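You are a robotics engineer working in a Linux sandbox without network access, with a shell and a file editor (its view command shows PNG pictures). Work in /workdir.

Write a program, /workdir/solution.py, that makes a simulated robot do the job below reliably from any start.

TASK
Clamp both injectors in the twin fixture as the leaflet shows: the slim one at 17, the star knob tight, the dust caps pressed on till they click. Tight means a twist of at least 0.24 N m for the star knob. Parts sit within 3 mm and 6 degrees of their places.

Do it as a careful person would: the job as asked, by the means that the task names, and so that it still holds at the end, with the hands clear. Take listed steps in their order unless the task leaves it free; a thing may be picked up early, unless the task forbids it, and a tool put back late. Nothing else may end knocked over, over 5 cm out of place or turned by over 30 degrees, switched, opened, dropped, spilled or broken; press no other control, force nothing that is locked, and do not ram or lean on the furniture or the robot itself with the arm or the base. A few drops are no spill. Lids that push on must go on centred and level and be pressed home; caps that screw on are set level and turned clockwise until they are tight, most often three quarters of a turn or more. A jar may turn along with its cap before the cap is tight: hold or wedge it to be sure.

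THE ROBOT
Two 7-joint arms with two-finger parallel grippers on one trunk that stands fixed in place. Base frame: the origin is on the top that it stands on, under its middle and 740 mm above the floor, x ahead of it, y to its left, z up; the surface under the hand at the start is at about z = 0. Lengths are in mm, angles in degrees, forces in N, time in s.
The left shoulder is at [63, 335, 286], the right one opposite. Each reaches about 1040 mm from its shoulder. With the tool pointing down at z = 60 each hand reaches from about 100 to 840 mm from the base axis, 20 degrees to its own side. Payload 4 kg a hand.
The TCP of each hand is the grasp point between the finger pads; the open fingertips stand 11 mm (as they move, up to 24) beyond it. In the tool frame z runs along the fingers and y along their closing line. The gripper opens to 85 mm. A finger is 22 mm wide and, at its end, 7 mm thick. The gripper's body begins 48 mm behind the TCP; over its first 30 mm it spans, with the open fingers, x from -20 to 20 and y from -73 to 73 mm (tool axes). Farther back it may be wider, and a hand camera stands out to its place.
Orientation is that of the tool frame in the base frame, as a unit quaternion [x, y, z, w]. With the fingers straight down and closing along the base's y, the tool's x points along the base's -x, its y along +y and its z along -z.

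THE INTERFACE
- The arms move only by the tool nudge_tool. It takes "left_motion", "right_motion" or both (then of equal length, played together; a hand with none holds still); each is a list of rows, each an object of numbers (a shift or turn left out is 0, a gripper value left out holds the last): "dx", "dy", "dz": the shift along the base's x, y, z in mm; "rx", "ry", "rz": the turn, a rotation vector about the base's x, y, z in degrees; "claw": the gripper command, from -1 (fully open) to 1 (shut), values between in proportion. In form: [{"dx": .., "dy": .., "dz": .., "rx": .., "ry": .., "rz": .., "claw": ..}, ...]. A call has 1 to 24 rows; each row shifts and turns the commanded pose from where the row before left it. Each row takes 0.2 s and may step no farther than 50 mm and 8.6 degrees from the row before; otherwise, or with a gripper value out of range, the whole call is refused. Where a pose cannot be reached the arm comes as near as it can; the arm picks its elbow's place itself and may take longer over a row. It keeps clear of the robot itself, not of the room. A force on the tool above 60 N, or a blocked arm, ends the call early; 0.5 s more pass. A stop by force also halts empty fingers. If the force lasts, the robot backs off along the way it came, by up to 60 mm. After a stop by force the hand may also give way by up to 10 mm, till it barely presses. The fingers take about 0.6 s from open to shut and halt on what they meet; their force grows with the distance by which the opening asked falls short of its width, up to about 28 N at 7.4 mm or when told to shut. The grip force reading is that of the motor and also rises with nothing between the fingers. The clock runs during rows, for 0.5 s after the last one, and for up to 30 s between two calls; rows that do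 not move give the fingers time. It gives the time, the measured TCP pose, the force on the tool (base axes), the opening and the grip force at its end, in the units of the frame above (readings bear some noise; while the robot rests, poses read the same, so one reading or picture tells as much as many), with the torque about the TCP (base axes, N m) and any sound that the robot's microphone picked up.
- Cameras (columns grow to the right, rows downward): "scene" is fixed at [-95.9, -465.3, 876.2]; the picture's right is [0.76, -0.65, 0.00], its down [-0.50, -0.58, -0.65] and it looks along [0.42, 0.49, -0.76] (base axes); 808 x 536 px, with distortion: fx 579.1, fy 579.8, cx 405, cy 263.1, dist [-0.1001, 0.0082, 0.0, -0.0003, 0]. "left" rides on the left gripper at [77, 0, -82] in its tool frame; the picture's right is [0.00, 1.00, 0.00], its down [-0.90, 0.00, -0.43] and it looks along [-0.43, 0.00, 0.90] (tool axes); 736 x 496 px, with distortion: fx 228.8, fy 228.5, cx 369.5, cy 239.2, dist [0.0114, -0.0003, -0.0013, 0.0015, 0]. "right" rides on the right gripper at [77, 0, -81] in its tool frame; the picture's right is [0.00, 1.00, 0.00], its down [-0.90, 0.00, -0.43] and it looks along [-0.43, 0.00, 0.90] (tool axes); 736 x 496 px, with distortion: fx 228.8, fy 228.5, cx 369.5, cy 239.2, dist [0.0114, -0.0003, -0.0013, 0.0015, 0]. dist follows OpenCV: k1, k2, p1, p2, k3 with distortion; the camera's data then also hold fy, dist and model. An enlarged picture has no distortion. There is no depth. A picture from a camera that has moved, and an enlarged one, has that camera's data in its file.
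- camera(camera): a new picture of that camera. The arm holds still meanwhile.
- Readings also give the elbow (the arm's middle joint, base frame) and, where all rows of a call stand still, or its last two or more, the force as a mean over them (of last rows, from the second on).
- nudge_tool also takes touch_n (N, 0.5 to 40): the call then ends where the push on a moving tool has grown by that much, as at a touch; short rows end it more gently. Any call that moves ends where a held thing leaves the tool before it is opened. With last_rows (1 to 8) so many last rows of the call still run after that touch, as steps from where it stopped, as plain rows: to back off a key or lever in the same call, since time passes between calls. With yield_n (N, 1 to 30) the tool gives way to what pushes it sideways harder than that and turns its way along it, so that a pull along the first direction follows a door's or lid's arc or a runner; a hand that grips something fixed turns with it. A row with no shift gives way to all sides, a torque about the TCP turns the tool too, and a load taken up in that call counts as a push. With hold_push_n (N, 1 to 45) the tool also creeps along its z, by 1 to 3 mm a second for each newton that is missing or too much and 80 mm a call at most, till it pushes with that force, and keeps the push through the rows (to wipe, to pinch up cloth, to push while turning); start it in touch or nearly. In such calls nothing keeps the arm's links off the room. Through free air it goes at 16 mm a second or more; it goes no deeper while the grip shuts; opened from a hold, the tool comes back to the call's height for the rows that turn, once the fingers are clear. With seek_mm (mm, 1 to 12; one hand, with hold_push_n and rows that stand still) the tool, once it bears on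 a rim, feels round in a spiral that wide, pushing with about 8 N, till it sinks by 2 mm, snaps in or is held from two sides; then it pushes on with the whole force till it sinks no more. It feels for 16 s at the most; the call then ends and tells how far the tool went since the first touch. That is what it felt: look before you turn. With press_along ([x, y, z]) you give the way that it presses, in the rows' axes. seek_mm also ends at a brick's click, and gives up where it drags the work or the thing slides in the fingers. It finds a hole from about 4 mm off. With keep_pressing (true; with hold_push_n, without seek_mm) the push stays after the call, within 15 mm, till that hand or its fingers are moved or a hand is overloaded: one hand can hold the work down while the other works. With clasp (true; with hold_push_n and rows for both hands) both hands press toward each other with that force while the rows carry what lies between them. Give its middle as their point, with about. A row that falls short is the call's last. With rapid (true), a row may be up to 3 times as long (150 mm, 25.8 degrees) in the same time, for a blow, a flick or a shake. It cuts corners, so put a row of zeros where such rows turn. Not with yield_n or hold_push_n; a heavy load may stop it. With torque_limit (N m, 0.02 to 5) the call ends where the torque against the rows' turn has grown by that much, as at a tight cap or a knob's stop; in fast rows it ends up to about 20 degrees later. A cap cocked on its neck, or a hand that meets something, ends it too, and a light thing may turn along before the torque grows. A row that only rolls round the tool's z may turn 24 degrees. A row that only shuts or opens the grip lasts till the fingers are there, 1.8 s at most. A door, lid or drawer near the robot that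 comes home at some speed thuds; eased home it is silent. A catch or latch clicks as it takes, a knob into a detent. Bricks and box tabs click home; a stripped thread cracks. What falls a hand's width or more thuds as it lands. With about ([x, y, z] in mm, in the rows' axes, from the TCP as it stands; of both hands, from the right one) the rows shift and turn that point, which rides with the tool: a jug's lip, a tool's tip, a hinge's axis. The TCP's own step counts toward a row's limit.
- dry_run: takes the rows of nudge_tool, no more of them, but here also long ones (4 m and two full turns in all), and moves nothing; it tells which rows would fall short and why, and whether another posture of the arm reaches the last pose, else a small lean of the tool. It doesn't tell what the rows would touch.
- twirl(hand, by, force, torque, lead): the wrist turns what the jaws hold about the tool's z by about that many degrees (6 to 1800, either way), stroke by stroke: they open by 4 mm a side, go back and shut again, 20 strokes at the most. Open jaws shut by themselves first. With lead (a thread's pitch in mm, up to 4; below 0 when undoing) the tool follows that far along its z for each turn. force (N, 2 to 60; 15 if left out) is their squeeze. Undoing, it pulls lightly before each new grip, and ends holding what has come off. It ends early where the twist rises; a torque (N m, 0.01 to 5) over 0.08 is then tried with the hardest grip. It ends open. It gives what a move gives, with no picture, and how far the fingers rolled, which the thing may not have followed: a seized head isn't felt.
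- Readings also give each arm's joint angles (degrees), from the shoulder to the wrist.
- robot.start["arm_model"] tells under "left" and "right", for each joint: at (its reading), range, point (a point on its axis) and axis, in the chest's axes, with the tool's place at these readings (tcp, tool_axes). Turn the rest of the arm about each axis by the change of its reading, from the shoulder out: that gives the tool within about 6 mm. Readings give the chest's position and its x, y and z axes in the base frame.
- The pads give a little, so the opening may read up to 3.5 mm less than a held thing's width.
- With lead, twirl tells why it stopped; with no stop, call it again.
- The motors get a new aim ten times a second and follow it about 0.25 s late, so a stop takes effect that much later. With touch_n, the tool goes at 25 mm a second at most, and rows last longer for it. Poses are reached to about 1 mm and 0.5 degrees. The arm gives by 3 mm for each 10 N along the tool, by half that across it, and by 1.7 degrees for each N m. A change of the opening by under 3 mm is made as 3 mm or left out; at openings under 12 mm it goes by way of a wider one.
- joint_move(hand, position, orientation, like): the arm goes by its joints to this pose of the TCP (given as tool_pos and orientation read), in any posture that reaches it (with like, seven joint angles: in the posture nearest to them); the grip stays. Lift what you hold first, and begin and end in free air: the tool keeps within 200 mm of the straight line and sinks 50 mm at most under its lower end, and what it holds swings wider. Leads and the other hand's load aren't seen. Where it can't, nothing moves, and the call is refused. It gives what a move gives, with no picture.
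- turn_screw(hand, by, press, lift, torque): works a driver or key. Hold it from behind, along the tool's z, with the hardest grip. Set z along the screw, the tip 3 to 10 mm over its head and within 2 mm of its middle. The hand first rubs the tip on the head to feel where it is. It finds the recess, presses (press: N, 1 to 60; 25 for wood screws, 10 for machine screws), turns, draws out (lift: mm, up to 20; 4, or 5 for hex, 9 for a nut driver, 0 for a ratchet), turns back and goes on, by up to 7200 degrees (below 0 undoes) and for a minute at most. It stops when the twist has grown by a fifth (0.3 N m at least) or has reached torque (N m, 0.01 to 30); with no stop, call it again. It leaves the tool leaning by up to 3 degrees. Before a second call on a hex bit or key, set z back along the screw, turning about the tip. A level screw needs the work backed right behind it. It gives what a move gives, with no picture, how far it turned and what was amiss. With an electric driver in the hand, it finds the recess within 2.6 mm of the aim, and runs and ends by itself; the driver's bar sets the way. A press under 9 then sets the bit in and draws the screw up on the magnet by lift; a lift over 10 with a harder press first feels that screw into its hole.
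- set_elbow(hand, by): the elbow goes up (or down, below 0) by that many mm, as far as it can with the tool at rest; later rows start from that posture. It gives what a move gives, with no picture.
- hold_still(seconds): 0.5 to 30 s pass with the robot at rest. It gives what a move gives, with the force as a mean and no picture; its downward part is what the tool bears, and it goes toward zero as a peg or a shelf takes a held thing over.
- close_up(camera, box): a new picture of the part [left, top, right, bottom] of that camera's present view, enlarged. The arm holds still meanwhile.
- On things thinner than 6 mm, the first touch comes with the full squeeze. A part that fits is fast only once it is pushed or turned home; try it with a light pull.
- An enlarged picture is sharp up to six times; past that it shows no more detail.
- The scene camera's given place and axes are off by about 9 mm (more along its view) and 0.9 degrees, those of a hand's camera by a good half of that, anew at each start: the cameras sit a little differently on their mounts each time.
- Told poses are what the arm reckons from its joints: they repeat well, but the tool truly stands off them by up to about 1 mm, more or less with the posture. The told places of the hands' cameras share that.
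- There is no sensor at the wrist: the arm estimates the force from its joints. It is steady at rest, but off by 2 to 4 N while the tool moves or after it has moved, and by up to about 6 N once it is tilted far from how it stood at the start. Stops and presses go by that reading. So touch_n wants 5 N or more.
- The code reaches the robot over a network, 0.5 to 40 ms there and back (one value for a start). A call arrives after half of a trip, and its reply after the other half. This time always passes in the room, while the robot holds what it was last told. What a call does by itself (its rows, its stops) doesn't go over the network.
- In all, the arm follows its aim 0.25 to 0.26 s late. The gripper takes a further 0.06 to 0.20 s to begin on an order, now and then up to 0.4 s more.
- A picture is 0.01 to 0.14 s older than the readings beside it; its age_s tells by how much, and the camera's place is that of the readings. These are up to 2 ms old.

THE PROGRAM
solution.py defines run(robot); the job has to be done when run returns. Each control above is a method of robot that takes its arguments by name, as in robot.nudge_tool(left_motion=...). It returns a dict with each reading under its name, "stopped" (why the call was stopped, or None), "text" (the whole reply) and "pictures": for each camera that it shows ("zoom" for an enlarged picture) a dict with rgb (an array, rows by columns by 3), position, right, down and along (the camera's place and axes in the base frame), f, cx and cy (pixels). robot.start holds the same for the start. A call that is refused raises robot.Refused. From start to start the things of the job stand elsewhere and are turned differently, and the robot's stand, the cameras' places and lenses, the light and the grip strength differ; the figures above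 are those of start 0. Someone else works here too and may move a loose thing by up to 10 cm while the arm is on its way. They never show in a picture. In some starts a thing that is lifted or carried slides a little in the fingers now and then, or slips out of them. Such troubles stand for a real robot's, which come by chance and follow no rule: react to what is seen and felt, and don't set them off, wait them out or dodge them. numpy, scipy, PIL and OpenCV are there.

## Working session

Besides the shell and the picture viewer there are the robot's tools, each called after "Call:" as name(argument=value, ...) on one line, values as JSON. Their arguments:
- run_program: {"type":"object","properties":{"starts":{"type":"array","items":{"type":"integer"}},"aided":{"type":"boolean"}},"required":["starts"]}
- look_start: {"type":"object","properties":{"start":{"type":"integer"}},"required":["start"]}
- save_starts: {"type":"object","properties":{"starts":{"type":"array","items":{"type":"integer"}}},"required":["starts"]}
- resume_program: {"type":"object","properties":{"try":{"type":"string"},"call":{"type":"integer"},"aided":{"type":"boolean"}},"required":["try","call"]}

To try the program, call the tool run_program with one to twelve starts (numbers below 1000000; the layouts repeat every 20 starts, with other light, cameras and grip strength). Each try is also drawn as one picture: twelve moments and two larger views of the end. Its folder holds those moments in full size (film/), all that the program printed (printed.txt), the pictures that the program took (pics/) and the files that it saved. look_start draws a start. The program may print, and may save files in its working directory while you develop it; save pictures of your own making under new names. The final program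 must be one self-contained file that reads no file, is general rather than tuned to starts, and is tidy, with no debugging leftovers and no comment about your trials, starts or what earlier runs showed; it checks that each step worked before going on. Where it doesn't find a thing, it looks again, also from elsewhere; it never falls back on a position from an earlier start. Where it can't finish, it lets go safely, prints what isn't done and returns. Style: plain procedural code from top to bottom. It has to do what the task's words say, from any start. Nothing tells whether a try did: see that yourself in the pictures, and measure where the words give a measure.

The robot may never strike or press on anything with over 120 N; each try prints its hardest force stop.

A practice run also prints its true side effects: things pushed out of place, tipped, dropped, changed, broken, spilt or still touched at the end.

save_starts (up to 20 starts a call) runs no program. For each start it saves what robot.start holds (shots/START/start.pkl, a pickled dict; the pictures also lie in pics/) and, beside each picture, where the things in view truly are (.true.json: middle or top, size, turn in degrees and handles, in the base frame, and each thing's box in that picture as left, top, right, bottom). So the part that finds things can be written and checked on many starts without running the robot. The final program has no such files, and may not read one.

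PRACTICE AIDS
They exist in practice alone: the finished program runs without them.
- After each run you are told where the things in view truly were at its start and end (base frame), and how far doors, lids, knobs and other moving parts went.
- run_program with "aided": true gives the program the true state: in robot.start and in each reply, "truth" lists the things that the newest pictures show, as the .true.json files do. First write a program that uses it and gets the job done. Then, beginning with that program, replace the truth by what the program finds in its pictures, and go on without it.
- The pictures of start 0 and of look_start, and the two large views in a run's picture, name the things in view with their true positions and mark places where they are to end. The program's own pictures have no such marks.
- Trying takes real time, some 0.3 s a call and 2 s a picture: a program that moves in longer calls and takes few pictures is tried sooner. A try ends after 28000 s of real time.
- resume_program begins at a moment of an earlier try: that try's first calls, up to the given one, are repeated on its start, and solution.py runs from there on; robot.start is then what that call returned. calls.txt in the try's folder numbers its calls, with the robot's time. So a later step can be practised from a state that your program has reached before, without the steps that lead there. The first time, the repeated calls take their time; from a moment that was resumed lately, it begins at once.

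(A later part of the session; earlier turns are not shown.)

```bash
cd /workdir && cat dev/src/e_look.py dev/src/f_parts.py
```

```text
# ---------------------------------------------------------------- the hand cameras

MOUNT = (np.array([77.0, 0.0, -81.5]), np.array([[0, 1, 0], [-0.9024, 0, -0.4309], [-0.4309, 0, 0.9024]]).T)
SURVEY = [("left", 380, 170), ("left", 230, 90), ("left", 360, 500), ("left", 150, 590), ("left", 300, -110),
          ("right", 160, -100), ("right", 380, -130), ("right", 380, -430), ("right", 190, -590)]


def correct_view(view, lens):
    """Applies a calibration: a bias of the told place, a shift and turn of the camera, and a zoom."""
    told = shifted(view["told"], -lens["bias"])
    view["camera"] = compose(told, adjusted(standing(0, 0), lens["errors"]))
    view["f"] = view["told_f"] * (1 + lens["errors"][6])


def take_picture(job, hand, points=None):
    """A new view from a hand's camera: all of it, or enlarged round the given points."""
    lens, tool = job["lenses"][hand], tool_pose(job, hand)
    size = lens["size"]
    middle, half = size / 2, size / 2
    if points is not None:
        pixels = project(dict(lens, camera=compose(tool, MOUNT)), points)
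        half = size / 2 * np.clip(((np.ptp(pixels, axis=0) + 24) / size).max(), 1 / 6, 1)
        middle = np.clip((pixels.min(0) + pixels.max(0)) / 2, half, size - half)
    box = np.round(np.r_[middle - half, middle + half]).astype(int).tolist()
    picture = job["robot"].close_up(camera=hand, box=box)["pictures"]["zoom"]
    axes = Rotation.from_matrix(np.array([picture["right"], picture["down"], picture["along"]]).T).as_matrix()
    view = {"rgb": picture["rgb"], "hand": hand, "tool": tool, "width": opening(job, hand), "fields": {},
            "log": np.log(cv2.GaussianBlur(picture["rgb"].astype(np.float32), (0, 0), 0.8) + 25),
            "told": (np.array(picture["position"], float), axes), "told_f": picture["f"],
            "centre": np.array([picture["cx"], picture["cy"]])}
    correct_view(view, lens)
    view["depth"] = hand_depth(view, tool, view["width"])
    if points is None and "table" not in lens:
        lens["table"] = table_colour(view)
    view["table"] = lens.get("table")
    return view


def corners_of(kind, pose, margin=0.0):
    points = to_world(pose, np.concatenate(solid_corners(SHAPES[kind])))
    return np.concatenate([points + shift for shift in np.r_[LEVEL[:2], -LEVEL[:2]] * margin])


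def adjust_camera(views, lens, fixture):
    """Fits a camera's errors and the fixture's pose to several views of the fixture at once."""
    mounts = np.concatenate([np.c_[view["tool"][1], LEVEL] for view in views] + [0.3 * np.eye(6)])
    gaps = np.concatenate([view["told"][0] - compose(view["tool"], MOUNT)[0] for view in views] + [np.zeros(6)])
    lens["bias"] = np.linalg.lstsq(mounts, gaps, rcond=None)[0][3:]
    values, doubts = np.zeros(13), np.array([5, 5, 9, 0.7, 0.7, 0.7, 0.004, 20, 20, 0.7, 0, 0, 5])
    guesses = []
    for view in views:
        pose = search([view], FIXTURE, [adjusted(fixture, np.r_[0, 0, z, 0, 0, yaw]) for z in (-12, -6, 0, 6, 12)
                                        for yaw in (-1.5, 0, 1.5)], grid((18, 18, 0), 1.5), 1.5)
        guesses.append(refine([view], FIXTURE, pose, (4, 4, 4, 1, 1, 1), 3))
    for reach in (2.0, 2.0, 1.2, 0.8):
        pairs = []
        for view, pose in zip(views, guesses):
            edges = outline(view, FIXTURE, pose)
            pixels, normals = edge_pixels(view, edges, pose)
            span = max(1.5, reach * scale_at(view, pose[0]))
            targets, found = nearest_edges(view, pixels, normals, span)
            pairs.append((view, edges[found, :3], targets[found], normals[found] / span))

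        def misfit(trial):
            lens["errors"] = trial[:7]
            for view in views:
                correct_view(view, lens)
            pose = adjusted(fixture, trial[7:])
            return np.concatenate([((project(view, to_world(pose, points)) - targets) * normals).sum(1)
                                   for view, points, targets, normals in pairs])

        values = solve(misfit, solve(misfit, values, doubts, 2.0), doubts, 0.3)
        misfit(values)
        guesses = [adjusted(fixture, values[7:])] * len(views)
    return guesses[0]


def red_end(views, fixture):
    """1 if the red mark of bore 17 is at the fixture's +x end, -1 if at the other, 0 if it isn't seen."""
    votes = 0.0
    for view, end, face in itertools.product(views, (1, -1), (1, -1)):
        spots = to_world(fixture, grid((12, 0, 6), 2) + (end * BORE_OFFSET, face * 28.2, 18))
        spots = spots[is_seen(view, spots, [(FIXTURE, fixture)])]
        if len(spots):
            votes += end * sample(colour_mask(view, "red"), project(view, spots)).sum()
    return int(np.sign(votes)) if abs(votes) > 8 else 0


def calibrate(job, hand, rough):
    """Looks at the fixture from all round. Keeps its pose as this hand sees it and returns the views."""
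    maps, points = obstacle_maps(job), hand_points(FULLY_OPEN)
    bearing, views = heading(rough[0] - SHOULDERS[hand]), []
    turns = [(35, 0), (90, -14), (145, 14), (215, -14), (270, 14), (325, 0)]
    for twist, tilt in turns if hand == "left" else turns[::-1]:
        axes = pointing(bearing + twist, tilt)
        choices = [(rough[0] + (0, 0, 215) + out * pointing(bearing + twist)[:, 0], axes) for out in (40, 0, -40)]
        goal = next((pose for pose in choices if strain(hand, pose) < np.inf and room(maps, points, pose) >= 15), None)
        if goal is not None and travel(job, hand, goal):
            views.append(take_picture(job, hand, corners_of("fixture", rough, 10)))
    if len(views) >= 4:
        pose = adjust_camera(views, job["lenses"][hand], rough)
        if agreement(views, FIXTURE, pose)[0] > 0.5:
            job["fixture"][hand] = pose
    return views


def survey_stop(hand, x, y):
    yaw = 180 + np.clip(heading(np.array([x, y]) - SHOULDERS[hand][:2]), -40, 40) * (x < 200)
    return hand, (np.array([x, y, 340.0]), pointing(yaw))


def go_to_look(job, hand, pose):
    make_way_for(job, hand)
    if opening(job, hand) < FULLY_OPEN - 3:
        set_opening(job, hand, FULLY_OPEN)
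    travel(job, hand, pose)


def survey_view(job, hand, x, y):
    go_to_look(job, *survey_stop(hand, x, y))
    return take_picture(job, hand)


def note_furniture(job, views, fixture):
    """Starts the list of known things with the fixture and the leaflet. The wall is behind the leaflet."""
    job["things"] = [{"kind": "fixture", "pose": fixture}]
    leaflet = find_leaflet(views, fixture)
    if leaflet:
        job["things"].append({"kind": "leaflet", "pose": leaflet})
        job["wall"] = standing(corners_of("leaflet", leaflet)[:, 0].max(), 0)


def get_bearings(job):
    """Finds the fixture and the leaflet, calibrates both cameras, and returns wide views of the whole table."""
    take_posture(job, "right", PARKED["right"])
    job["parked"].add("right")
    take_posture(job, *survey_stop(*SURVEY[0]))
    wide, close = [], []
    for hand in ("left", "right"):
        wide += [survey_view(job, *stop) for stop in SURVEY if stop[0] == hand]
        rough = job["fixture"]["left"] if hand == "right" else find_fixture(wide)
        if rough is None:
            return None
        note_furniture(job, wide, rough)
        for _ in range(2):
            if hand not in job["fixture"]:
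                views = calibrate(job, hand, standing(*rough[0][:2], 0, heading(rough[1][:, 0])))
        if hand not in job["fixture"]:
            return None
        close += views
        for view in wide:
            correct_view(view, job["lenses"][view["hand"]])
    end = red_end(close, job["fixture"]["left"])
    if not end:
        return None
    job["fixture"] = {hand: compose(pose, standing(0, 0, 0, 90 - 90 * end)) for hand, pose in job["fixture"].items()}
    return wide


# ---------------------------------------------------------------- the parts
# width, length: across the grip and along the axis. grip: where on the axis the pads take an upright part, middle:
# any other. mouth: the foot's height where it first meets the fixture. seat: its height when home. rim: a face that
# the fingertips meet before that. host: what it goes onto. tilt: how far the tool may tilt there. leans: how it can
# rest on a level top. look: the colour, height, length and width of its patch in a wide view.

SLEEVE = {"width": 34.8, "length": 32, "grip": 24, "middle": 26, "mouth": 74, "seat": 54, "host": "chamber",
          "tilt": 24, "leans": (0, 77, 90, 180)}
INJECTOR = {"width": 13.7, "length": 120, "grip": 101, "middle": 103, "mouth": 86, "seat": 35, "tilt": 62,
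            "leans": (88,), "look": ("covered", 10, 120, 20)}
PARTS = {
    "chamber": {"width": 32.0, "length": 60, "grip": 48, "middle": 30, "mouth": 58, "seat": 14, "rim": 58,
                "host": "fixture", "tilt": 24, "leans": (0, 90, 180), "look": ("blue", 30, 32, 32)},
    "ring": {"width": 25.7, "length": 10, "grip": 14, "middle": 8, "mouth": 74, "seat": 43, "rim": 74,
             "host": "chamber", "tilt": 3, "leans": (0, 90), "look": ("copper", 7, 26, 26)},
    "narrow sleeve": dict(SLEEVE, look=("red", 22, 35, 35)),
    "wide sleeve": dict(SLEEVE, look=("yellow", 22, 35, 35)),
    "slim injector": dict(INJECTOR, host="narrow sleeve"),
    "thick injector": dict(INJECTOR, host="wide sleeve"),
    "bridge": {"width": 28.0, "length": 10, "grip": 7, "middle": 7, "mouth": 155, "seat": 123,
               "host": "fixture", "tilt": 12, "leans": (0,), "look": ("yellow", 21, 136, 28)},
    "washer": {"width": 25.2, "length": 4, "grip": 6, "middle": 5, "mouth": 150, "seat": 133, "rim": 133,
               "host": "fixture", "tilt": 3, "leans": (0,), "look": ("covered", 2, 26, 26)},
    "knob": {"width": 34.1, "length": 30, "grip": 23, "middle": 23, "mouth": 150, "seat": 137,
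             "host": "fixture", "tilt": 3, "leans": (0, 70, 90, 180), "look": ("black", 24, 36, 36)},
    "cap": {"width": 18.6, "length": 16, "grip": 14, "middle": 11, "mouth": 155, "seat": 141,
            "host": "injector", "tilt": 18, "leans": (0, 92, 180), "look": ("yellow", 10, 19, 19)},
}
REVERSIBLE = ("ring", "bridge", "washer")
AT_17, AT_21, AT_STUD = BORE_OFFSET, -BORE_OFFSET, 0.0
PLACE_NAMES = {AT_17: "at 17", AT_21: "at 21", AT_STUD: "on the stud"}
STEPS = [("chamber", AT_17), ("chamber", AT_21), ("ring", AT_17), ("ring", AT_21),
         ("narrow sleeve", AT_17), ("wide sleeve", AT_21), ("slim injector", AT_17), ("thick injector", AT_21),
         ("bridge", AT_STUD), ("washer", AT_STUD), ("knob", AT_STUD), ("cap", AT_17), ("cap", AT_21)]
HOLDERS = {
    "rack": {"parts": [("slim injector", 34, 4), ("thick injector", -34, 4)], "look": ("grey", 45, 124, 48),
             "yaws": [end + extra for end in (0, 180) for extra in (-6, -3, 0, 3, 6)]},
    "rest": {"parts": [("bridge", 0, 13)], "look": PARTS["bridge"]["look"], "yaws": (-6, -3, 0, 3, 6)},
    "perch": {"parts": [("washer", 0, 12)], "look": ("grey", 7, 44, 38), "yaws": range(0, 180, 12)},
}
HOLDER_OF = {part: kind for kind, holder in HOLDERS.items() for part, _, _ in holder["parts"]}
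KNOB_YAWS = range(0, 51, 6)
THREAD_DEPTH = 9.0


def seat_pose(job, hand, kind, place):
    return compose(job["fixture"][hand], standing(place, 0, PARTS[kind]["seat"]))


def middle_of(kind, pose):
    return to_world(pose, PARTS[kind]["length"] / 2 * UP)


def resting(kind, axes, point):
    """The pose with the given axes that has a part's middle over a point and its lowest edge at that height."""
    pose = (point - middle_of(kind, (np.zeros(3), axes)), axes)
    return shifted(pose, (point[2] - corners_of(kind, pose)[:, 2].min()) * UP)


def is_level(pose):
    return min(lean_of(pose), 180 - lean_of(pose)) < 6


def count_of(job, kind):
    return sum(thing["kind"] == kind for thing in job["things"])


def forget(job, thing):
    job["things"] = [other for other in job["things"] if other is not thing]


# ---------------------------------------------------------------- taking stock

def free_cells(job):
    """The cells of the table where nothing known stands."""
    return widened(height_map(items_of(job) + [ROBOT, (WALL, job["wall"])]), 6) == 0


def brightness(views, pose):
    """How light the upper body of a standing injector looks."""
    spots = to_world(pose, np.outer(np.arange(56, 82, 2), UP))
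    return np.mean([sample(view["log"], project(view, spots)).mean() for view in best_views(views, spots[0])])


def spot_things(job, views, wanted):
    """Adds the best match in wide views for each wanted kind of holder or standing part to the known things."""
    found, free = [], free_cells(job)
    for kind in set(wanted):
        if kind in HOLDERS:
            holder = HOLDERS[kind]
            shape = join(SHAPES[kind], *[placed(SHAPES[part], x, z) for part, x, z in holder["parts"]])
            matches = candidates(views, shape, holder["look"], free, 7, holder["yaws"])
        else:
            matches = candidates(views, SHAPES[kind], PARTS[kind]["look"], free, 5, KNOB_YAWS if kind == "knob" else (0,))
        found += [(score + 0.3 * (kind in ("rest", "rack")), kind, pose) for score, pose in matches if score > 0.7]
    wanted = list(wanted)
    for _, kind, pose in sorted(found, key=lambda entry: -entry[0]):
        if kind in wanted and height_at(free_cells(job), pose[0]):
            wanted.remove(kind)
            if kind == "rack" and np.less(*[brightness(views, compose(pose, standing(x, 0, 4))) for x in (34, -34)]):
                pose = compose(pose, standing(0, 0, 0, 180))
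            job["things"].append({"kind": kind, "pose": pose})
            for part, x, z in HOLDERS.get(kind, {}).get("parts", []):
                if not count_of(job, part):
                    job["things"].append({"kind": part, "pose": compose(pose, standing(x, 0, z))})


def take_stock(job, views):
    """Maps the table from the wide views: the job's things, other things, and the bare spots."""
    note_furniture(job, views, job["fixture"]["left"])
    spot_things(job, views, [*HOLDERS, *[kind for kind, _ in STEPS if kind not in HOLDER_OF]])
    for view in views:
        view["fields"]["other"] = unexplained(view, "covered", items_of(job) + [ROBOT])
    other = (colour_map(views, "other", 0) > 0.8) & (widened(height_map([ROBOT]), 60) == 0)
    job["clutter"] = ndimage.binary_opening(other, iterations=2) * np.float32(70)
    job["bare"] = ndimage.binary_closing(colour_map(views, "bare", 0) > 0.5, iterations=2)
```

```bash
cd /workdir && cat dev/src/g_measure.py dev/src/h_plan.py
```

```text
# ---------------------------------------------------------------- measuring a part from close by

def screens_for(job, thing):
    return [item for item in items_of(job, thing) if np.linalg.norm((item[1][0] - thing["pose"][0])[:2]) < 200]


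def likeness(view, kind, pose, screens=()):
    """How well a view shows a part at a pose, by its edges. It is 0 where the part's colour is missing."""
    edges = outline(view, SHAPES[kind], pose, screens)
    if len(edges) < 20:
        return 0.0
    coloured = cv2.dilate(colour_mask(view, PARTS[kind]["look"][0]), np.ones((9, 9)))
    share = sample(coloured, project(view, to_world(pose, edges[:, :3]))).mean()
    return agreement([view], SHAPES[kind], pose, screens)[0] * (share > 0.25)


def turned(kind, pose, axes):
    """A part's pose after a turn about its middle."""
    middle = middle_of(kind, pose)
    return middle + axes @ (pose[0] - middle), axes @ pose[1]


def fit_resting(view, kind, pose, span, screens, settled=True):
    """Fits a part within span of a pose, as (score, pose). An unsettled part may also lean or lie higher."""
    free_yaw = kind == "bridge" or not is_level(pose)
    poses = [turned(kind, pose, turn(z=yaw)) for yaw in ((-6, -4, -2, 0, 2, 4, 6) if free_yaw else (0,))]
    if kind == "knob":
        poses = [compose(other, standing(0, 0, 0, yaw)) for other in poses[::3] for yaw in KNOB_YAWS]
    pose = search([view], SHAPES[kind], poses, grid((span, span, 0), 0.8), 0.8, screens)
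    lean = 3.0 if not settled else 1.0 if "injector" in kind or not is_level(pose) else 0.0
    doubts = (2, 2, 0.7 if settled else 2, lean, lean, 3 * (free_yaw or kind == "knob"))
    pose = refine([view], SHAPES[kind], pose, doubts, 0.9 if settled else 1.6, screens)
    return likeness(view, kind, pose, screens), pose


def measure_resting(job, hand, thing, span, least=0.42):
    """Looks closely for a part within span of where it should be, and keeps its pose if it is there."""
    kind, pose = thing["kind"], thing["pose"]
    view, screens = take_picture(job, hand, corners_of(kind, pose, span + 4)), screens_for(job, thing)
    on_table = corners_of(kind, pose)[:, 2].min() < 2 and min(abs(lean_of(pose) - lean) for lean in PARTS[kind]["leans"]) < 2
    fits = [fit_resting(view, kind, pose, span, screens, on_table or "fell" not in thing)]
    if "fell" in thing and kind in ("chamber", "cap"):
        score, reverse = fit_resting(view, kind, turned(kind, pose, turn(*(180 * pose[1][:, 1]))), span, screens)
        fits.append((score - 0.02, reverse))
    score, pose = best_of(fits)
    if score > least:
        thing["pose"] = pose
    return score > least


def measure_held(view, thing):
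    """Finds how a part lies in the fingers, where it may have slid or swung. Tells whether it is there."""
    kind, tool = thing["kind"], view["tool"]
    shape, before = SHAPES[kind], compose(tool, thing["in_hand"])
    pivot = (fingertip(PARTS[kind]["width"]) - 8) * UP
    swings = [turn(y=angle) for angle in (-4, 4, -8, 8, -13, 13, -19, 19)] + [turn(x=angle) for angle in (-9, 9)]
    swung = [compose(tool, compose((pivot - swing @ pivot, swing), thing["in_hand"])) for swing in swings]
    level = np.c_[np.cross(tool[1][:, 1], UP), tool[1][:, 1], UP]
    reach = 6 + PARTS[kind]["length"] / 10
    falls, slides = [grid((span, 0.8, reach), 0.8, level) - (reach - 5) * UP for span in (0.8, 9)]
    spin = 2.0 if kind == "knob" else 0.7 if kind == "bridge" else 0.0
    fits = []
    for surprise, pose in ((0, before), (0.02, search([view], shape, [before], falls, 0.8)),
                           (0.07, search([view], shape, [before], slides, 0.8)),
                           (0.13, search([view], shape, swung, slides, 0.8))):
        pose = refine([view], shape, pose, (1.2, 1, 1.2, 0.5, 1, spin), 1.2, axes=tool[1])
        fits.append((agreement([view], shape, pose)[0] - surprise, pose))
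    pose = best_of(fits)[1]
    if agreement([view], shape, pose)[0] < 0.4:
        return False
    thing["in_hand"] = compose(inverse(tool), pose)
    return True


def measure_target(job, view, thing, place):
    """The seat's pose, corrected by what the view shows of the part or the fixture that it lies on."""
    hand, host = view["hand"], PARTS[thing["kind"]]["host"]
    if host == "injector":
        host = "slim injector" if place == AT_17 else "thick injector"
    guess = job["fixture"][hand] if host == "fixture" else seat_pose(job, hand, host, place)
    screens = [(SHAPES[other["kind"]], other["pose"]) for other in job["things"]
               if other["kind"] != host and ("seated" in other or other["kind"] == "fixture")]
    screens.append((SHAPES[thing["kind"]], compose(view["tool"], thing["in_hand"])))
    pose = search([view], SHAPES[host], [guess], grid((1.5, 1.5, 0), 0.5), 0.5, screens)
    pose = refine([view], SHAPES[host], pose, (0.7, 0.7, 0, 0, 0, 0), 0.7, screens)
    score, count = agreement([view], SHAPES[host], pose, screens)
    return shifted(seat_pose(job, hand, thing["kind"], place), (pose[0] - guess[0]) * (score > 0.4 and count > 30))


def is_seated(job, hand, thing, place):
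    """Looks whether a part that was let go sits in its seat."""
    kind, seat = thing["kind"], seat_pose(job, hand, thing["kind"], place)
    thing["pose"] = seat
    view = take_picture(job, hand, corners_of(kind, seat, 6))
    shape, screens = SHAPES[kind], screens_for(job, thing)
    poses = [compose(seat, standing(0, 0, 0, yaw)) for yaw in (KNOB_YAWS if kind == "knob" else (0,))]
    pose = search([view], shape, poses, grid((1, 1, 8), 0.5), 0.5, screens)
    pose = refine([view], shape, pose, (0.5, 0.5, 2, 1, 1, 3 * (kind in ("knob", "bridge"))), 0.7, screens)
    return likeness(view, kind, pose, screens) > 0.42 and abs(pose[0][2] - seat[0][2]) < 4


# ---------------------------------------------------------------- looking for a part that has gone

def lose(job, thing, near):
    """Notes that a part is no longer where it was, and round which point to look for it."""
    forget(job, thing)
    job["lost"].append({"kind": thing["kind"], "pose": thing["pose"], "near": np.r_[near[:2], 0.0], "looks": 0})


def ground_point(view, pixel, heights):
    """Where the ray through a pixel first meets a height map."""
    ray = view["camera"][1] @ unit(np.r_[pixel - view["centre"], view["f"]])
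    points = view["camera"][0] + np.outer(np.arange(60, 800, 2.0), ray)
    below = points[:, 2] < height_at(heights, points)
    return points[below.argmax()] if below.any() else None


def suspects(job, view, lost):
    """The places of patches in a wide view that have a lost part's colour and about its size, nearest first."""
    part = PARTS[lost["kind"]]
    colour, _, length, width = part["look"]
    items = [(SHAPES[thing["kind"]], thing["pose"]) for thing in job["things"]
             if colour in ("black", "covered") or thing["kind"] not in ("fixture", *HOLDERS)]
    mask = cv2.morphologyEx(unexplained(view, colour, items + [ROBOT]).astype(np.uint8), cv2.MORPH_CLOSE, np.ones((5, 5)))
    _, _, stats, middles = cv2.connectedComponentsWithStats(cv2.morphologyEx(mask, cv2.MORPH_OPEN, np.ones((2, 2))))
    heights = height_map(items_of(job)) + min(part["length"], part["width"]) / 2
    points = []
    for area, pixel in zip(stats[1:, cv2.CC_STAT_AREA], middles[1:]):
        point = ground_point(view, pixel, heights)
        if point is not None and unit(view["camera"][0] - point)[2] > 0.55 and point[0] < job["wall"][0][0]:
            if 0.1 < area / scale_at(view, point) ** 2 / (max(length, part["length"]) * width) < 3:
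                points.append(point)
    return sorted(points, key=lambda point: np.linalg.norm(point - lost["near"]))[:4]


def hiding_places(job, view, lost):
    """Points all over the fixture and the holders, where a dark or bare metal part doesn't stand out."""
    heights = height_map([(SHAPES[thing["kind"]], thing["pose"]) for thing in job["things"]
                          if thing["kind"] in ("fixture", *HOLDERS)])
    points = TABLE + ndimage.minimum_filter(heights, 5)[..., None] * UP
    points = points[::12, ::12][widened(heights, 15)[::12, ::12] > 0]
    points = points[(np.linalg.norm(points - lost["near"], axis=1) < 220) & is_seen(view, points)]
    return sorted(points, key=lambda point: np.linalg.norm(point - lost["near"]))


def examine(job, hand, kind, point):
    """The best fit of a part near a point, however it may rest or lean there, as (score, pose)."""
    part, shape = PARTS[kind], SHAPES[kind]
    size = max(part["length"], part["look"][2])
    span, step = 14 + size / 5, 1.2 + size / 90
    view = take_picture(job, hand, point + grid((span + size / 2, span + size / 2, 0), span + size / 2))
    screens = screens_for(job, {"pose": (point, LEVEL)})
    support = ndimage.minimum_filter(height_map(screens), 3)
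    leans = [(lean, 0.0) for lean in part["leans"]]
    if widened(support, size / 2 + span)[tuple(table_cells(point))] > 0:
        odd = {"bridge": (4, 8, 13, 19, 26), "ring": (18, 40, 65), "washer": (18, 40, 65)}.get(
            kind, (50, 62, 72, 80, 97, 106, 117) if "injector" in kind else (16, 35, 55, 73, 107, 125, 145, 164))
        leans += [(lean, 0.08) for lean in odd]
    fits = []
    for lean, surprise in leans:
        spins = np.arange(0, 360, min(20, 600 / size)) if lean % 180 or kind == "bridge" else [0]
        tries = []
        for yaw in KNOB_YAWS if kind == "knob" and not lean % 180 else spins:
            pose = resting(kind, turn(z=yaw) @ turn(y=lean), np.r_[point[:2], height_at(support, point)])
            shifts, corners = grid((span, span, 0), step), corners_of(kind, pose)[::9]
            under = corners[corners[:, 2] < np.median(corners[:, 2]) + 3] + shifts[:, None]
            shifts[:, 2] = np.maximum((height_at(support, under) - under[..., 2]).max(1), -height_at(support, point))
            tries.append(best_shift([view], shape, pose, shifts, step, screens))
        fits += [(score - surprise, surprise, pose) for score, pose in sorted(tries, key=lambda entry: -entry[0])[:2]]
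    refined = []
    for _, surprise, pose in sorted(fits, key=lambda entry: -entry[0])[:6]:
        score, pose = fit_resting(view, kind, pose, 2.4, screens, not surprise)
        refined.append((score - surprise, pose))
    return best_of(refined)


def find_lost(job, hand, lost, thorough):
    """Looks for a lost part from where the hand is: in a seat, where it stood, and wherever it may have landed."""
    kind, view = lost["kind"], take_picture(job, hand)
    thing = {"kind": kind, "pose": lost["pose"]}
    taken = [other.get("seated") for other in job["things"] if other["kind"] == kind]
    places = [place for other, place in STEPS if other.split()[-1] == kind.split()[-1] and place not in taken]
    seats = [(place, shifted(seat_pose(job, hand, kind, place), THREAD_DEPTH * (kind == "knob") * UP)) for place in places]
    for place, pose in seats + [(None, lost["pose"])]:
        if pose is not None and np.linalg.norm((pose[0] - lost["near"])[:2]) < 70:
            thing["pose"] = pose
            if measure_resting(job, hand, thing, 2.4, 0.55):
                if (kind, place) in STEPS and kind not in ("knob", "cap") and is_seated(job, hand, thing, place):
                    thing["seated"] = place
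                return thing
    points = suspects(job, view, lost)
    if thorough and PARTS[kind]["look"][0] in ("black", "covered"):
        points += hiding_places(job, view, lost)
    for point in points:
        score, pose = examine(job, hand, kind, point)
        if score > 0.52:
            return {"kind": kind, "pose": pose, "fell": True}
    return None


def lookouts(job, point):
    """Three (hand, pose) pairs from which a camera looks down on a point from different sides."""
    hand = min(SHOULDERS, key=lambda side: np.linalg.norm(point - SHOULDERS[side]) + 200 * (side in job["parked"]))
    maps, points, poses = obstacle_maps(job), hand_points(FULLY_OPEN), []
    bearing, distance = heading(point - SHOULDERS[hand]), np.linalg.norm((point - SHOULDERS[hand])[:2])
    for twist, swing, out in ((180, 0, -50), (130, 12, 60), (230, -12, -140)):
        choices = [arm_pose(hand, (radius, bearing + swing, 300, twist, 0, 0))
                   for radius in np.clip(distance + out - np.arange(0, 200, 40), 280, 540)]
        poses += [(hand, pose) for pose in choices if room(maps, points, pose) >= 15][:1]
    return poses


def look_again(job, lost):
    """Looks for a lost part near where it was last seen and, the next time, all over the table."""
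    stops = lookouts(job, lost["near"])
    if lost["looks"]:
        stops += sorted([survey_stop(*stop) for stop in SURVEY], key=lambda stop: np.linalg.norm(stop[1][0] - lost["near"]))
    lost["looks"] += 1
    for number, (hand, pose) in enumerate(stops):
        go_to_look(job, hand, pose)
        thing = find_lost(job, hand, lost, lost["looks"] > 1 and number < 3)
        if thing:
            job["lost"] = [other for other in job["lost"] if other is not lost]
            job["clutter"] *= widened(height_map([(SHAPES[thing["kind"]], thing["pose"])]), 15) == 0
            job["things"].append(thing)
            return


def look_for_holder(job, kind):
    """Surveys the table again for the holder of a part, which may have been moved with it."""
    holder = HOLDER_OF[kind]
    before = job["things"]
    job["things"] = [thing for thing in before
                     if "seated" in thing or "fell" in thing or holder not in (thing["kind"], HOLDER_OF.get(thing["kind"]))]
    spot_things(job, [survey_view(job, *stop) for stop in SURVEY], [holder])
    if count_of(job, holder):
        job["lost"] = [lost for lost in job["lost"] if HOLDER_OF.get(lost["kind"]) != holder]
        job["clutter"] *= widened(height_map(items_of(job)), 15) == 0
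    else:
        job["things"] = before


# ---------------------------------------------------------------- planning a carry
# A part that can't go straight to its seat is first stood on a bare spot. One that lies is taken with the tool tilted
# toward its top and turned upright by a quarter turn; one that is upside down is laid on its side first.

HOVER = 60.0
SPARE_OPENING = 16.0
TILTS = (0, -10, -17, -23, -29, -35, -41, 15, 30, 50, 56, 62)


def lowest_tip(kind, tool):
    """The height of the fingertips' lowest corner."""
    return to_world(tool, fingertip(PARTS[kind]["width"]) * UP)[2] - 11 * abs(tool[1][2, 0])


def kept_above(kind, tool, height):
    return shifted(tool, max(0.0, height - lowest_tip(kind, tool)) * UP)


def grip_yaw(kind, pose):
    """The yaw, or its opposite, that a grip must have, or None where any will do."""
    if kind == "bridge":
        return heading(pose[1][:, 0])
    return None if is_level(pose) else heading(pose[1][:, 2])


def grip_pose(kind, pose, yaw, tilt, lift):
    """The tool's pose for taking a part, with the pads lifted from their best place by some mm."""
    part = PARTS[kind]
    if grip_yaw(kind, pose) is not None:
        yaw += (grip_yaw(kind, pose) - yaw + 90) % 180 - 90
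    axes = pointing(yaw, tilt)
    held_at = to_world(pose, part["grip" if lean_of(pose) < 30 else "middle"] * UP)
    tool = (held_at - axes[:, 2] * (fingertip(part["width"]) - 10), axes)
    return shifted(kept_above(kind, tool, 1.0 if kind == "washer" else 2.5), lift * UP)


def overlap(kind, pose, tool):
    """How deep within the pads the part's gripped stretch reaches."""
    part = PARTS[kind]
    line = to_local(tool, to_world(pose, np.outer(np.linspace(min(part["middle"], part["length"]) - 4, part["length"], 12), UP)))
    return np.minimum(fingertip(part["width"]) - line[:, 2], 11 - abs(line[:, 0])).max()


def pose_cost(hand, tool, maps, points):
    cost = max(strain(hand, tool), strain(hand, shifted(tool, (HOVER + 40) * UP)))
    margin = room(maps, points, tool) if cost < np.inf else 0
    return cost + 60 / margin if margin else np.inf


def pick_choices(job, kind, pose, maps, tilts=TILTS):
    """For each hand and tilt, up to two good ways to take a part that rests at a pose."""
    width, picks = PARTS[kind]["width"], []
    points, fixed = hand_points(width, width + SPARE_OPENING), grip_yaw(kind, pose)
    yaws = heading(pose[1][:, 0]) + np.arange(0, 360, 10) if fixed is None else (fixed, fixed + 180)
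    for hand, tilt in itertools.product(SHOULDERS, tilts):
        found = []
        for lift in (0, 3.5, 7):
            for yaw in () if found else yaws:
                tool = grip_pose(kind, pose, yaw, tilt, lift)
                cost = pose_cost(hand, tool, maps, points) + 4 * lift + 0.7 * abs(tilt) * is_level(pose)
                if cost < np.inf and (not lift or overlap(kind, pose, tool) > 3):
                    cost += sum(25 for other in job["tried"] if np.linalg.norm(other[0] - tool[0]) < 15
                                and np.linalg.norm(turn_vector(other[1] @ tool[1].T)) < 25)
                    found.append({"cost": cost + 3 * (hand in job["parked"]), "hand": hand, "grip": (yaw, tilt, lift),
                                  "pick": tool, "in_hand": compose(inverse(tool), pose), "lean": lean_of(pose, yaw)})
        picks += sorted(found, key=lambda pick: pick["cost"])[::3][:2]
    return picks


def end_choices(job, kind, pick, lean, point, floor, maps):
    """The plans that bring a picked part to a point with a given lean, best first."""
    tilt = (pick["grip"][1] - pick["lean"] + lean + 180) % 360 - 180
    width, plans = PARTS[kind]["width"], []
    if min(TILTS) - 1 < tilt < max(TILTS) + 1:
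        points, first = hand_points(width, width + SPARE_OPENING), heading(job["fixture"]["left"][1][:, 0])
        for yaw in first + np.arange(0, 360, 180 if kind == "bridge" and point[2] else 10):
            target = resting(kind, pointing(yaw, tilt) @ pick["in_hand"][1], point)
            tool = kept_above(kind, compose(target, inverse(pick["in_hand"])), floor + 3)
            cost = pose_cost(pick["hand"], tool, maps, points)
            if cost < np.inf:
                plans.append(dict(pick, cost=pick["cost"] + cost + 0.1 * max(tilt, 0), end=tool, target=target))
    return sorted(plans, key=lambda plan: plan["cost"])


def free_spots(job, near):
    """Some roomy bare places, well apart and nearest first, where a hand can take a part from straight above."""
    clear = ndimage.distance_transform_edt(free_cells(job) & job["bare"]) * CELL
    spots, chosen = TABLE[::6, ::6][clear[::6, ::6] > 42], []
    for spot in sorted(spots, key=lambda spot: np.linalg.norm(spot - near) - 4 * min(height_at(clear, spot), 80)):
        in_reach = any(300 < np.linalg.norm((spot - shoulder)[:2]) < 600 for shoulder in SHOULDERS.values())
        if in_reach and len(chosen) < 8 and all(np.linalg.norm(spot - other) > 80 for other in chosen):
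            chosen.append(spot)
    return chosen


def plans_to_seat(job, thing, place, picks, maps):
    kind, part = thing["kind"], PARTS[thing["kind"]]
    return [dict(plan, target=None) for pick in picks if abs(pick["grip"][1] - pick["lean"]) < part["tilt"]
            and (not pick["grip"][2] or "rim" not in part)
            for plan in end_choices(job, kind, pick, 0, seat_pose(job, pick["hand"], kind, place)[0],
                                    part.get("rim", 0), maps)[::4][:2]]


def plans_to_stand(job, thing, place, picks, maps):
    kind, plans = thing["kind"], []
    spots = free_spots(job, thing["pose"][0]) if "injector" not in kind else []
    for pick in sorted(picks, key=lambda pick: pick["cost"]):
        options = (end_choices(job, kind, pick, 0, spot, 0, maps)[::4][:2] for spot in spots if len(plans) < 24)
        plans += next(filter(None, options), [])
    return plans


def plans_to_lie(job, thing, place, picks, maps):
    """The plans that lay a part on its side such that it can be turned upright from there."""
    kind, plans = thing["kind"], []
    side = [lean for lean in PARTS[kind]["leans"] if lean % 180][:1] if lean_of(thing["pose"]) > 30 else []
    spots, steep = free_spots(job, thing["pose"][0]), (-35, -41, 50, 56)
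    for pick, lean, spot in itertools.product(sorted(picks, key=lambda pick: pick["cost"]), side + [-x for x in side], spots):
        if sum(plan["hand"] == pick["hand"] for plan in plans) < 10:
            options = []
            for plan in end_choices(job, kind, pick, lean, spot, 0, maps)[::3]:
                costs = [following["cost"] for following in pick_choices(job, kind, plan["target"], maps, steep)
                         if min(TILTS) <= following["grip"][1] - following["lean"] <= max(TILTS)]
                options += [dict(plan, cost=plan["cost"] + min(costs) - 4 * len(costs))] if costs else []
            plans += sorted(options, key=lambda plan: plan["cost"])[:1]
    return plans


def plan_carry(job, thing, place):
    """Chooses a hand, its grip, and where the part goes next. The robot confirms that the arm can do it."""
    kind = thing["kind"]
    hosts = [other for other in job["things"] if other.get("seated") == place and kind != "ring"
             and other["kind"].endswith(PARTS[kind]["host"])]
    maps = obstacle_maps(job, thing, *hosts)
    picks = pick_choices(job, kind, thing["pose"], maps)
    for planner in (plans_to_seat, plans_to_stand, plans_to_lie):
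        plans = sorted(planner(job, thing, place, picks, maps), key=lambda plan: plan["cost"])
        for hand in dict.fromkeys(plan["hand"] for plan in plans):
            make_way_for(job, hand)
            for plan in [plan for plan in plans if plan["hand"] == hand][:14]:
                if can_visit(job, hand, [plan["pick"], plan["end"]]):
                    job["tried"].append(plan["pick"])
                    return plan
    return None
```

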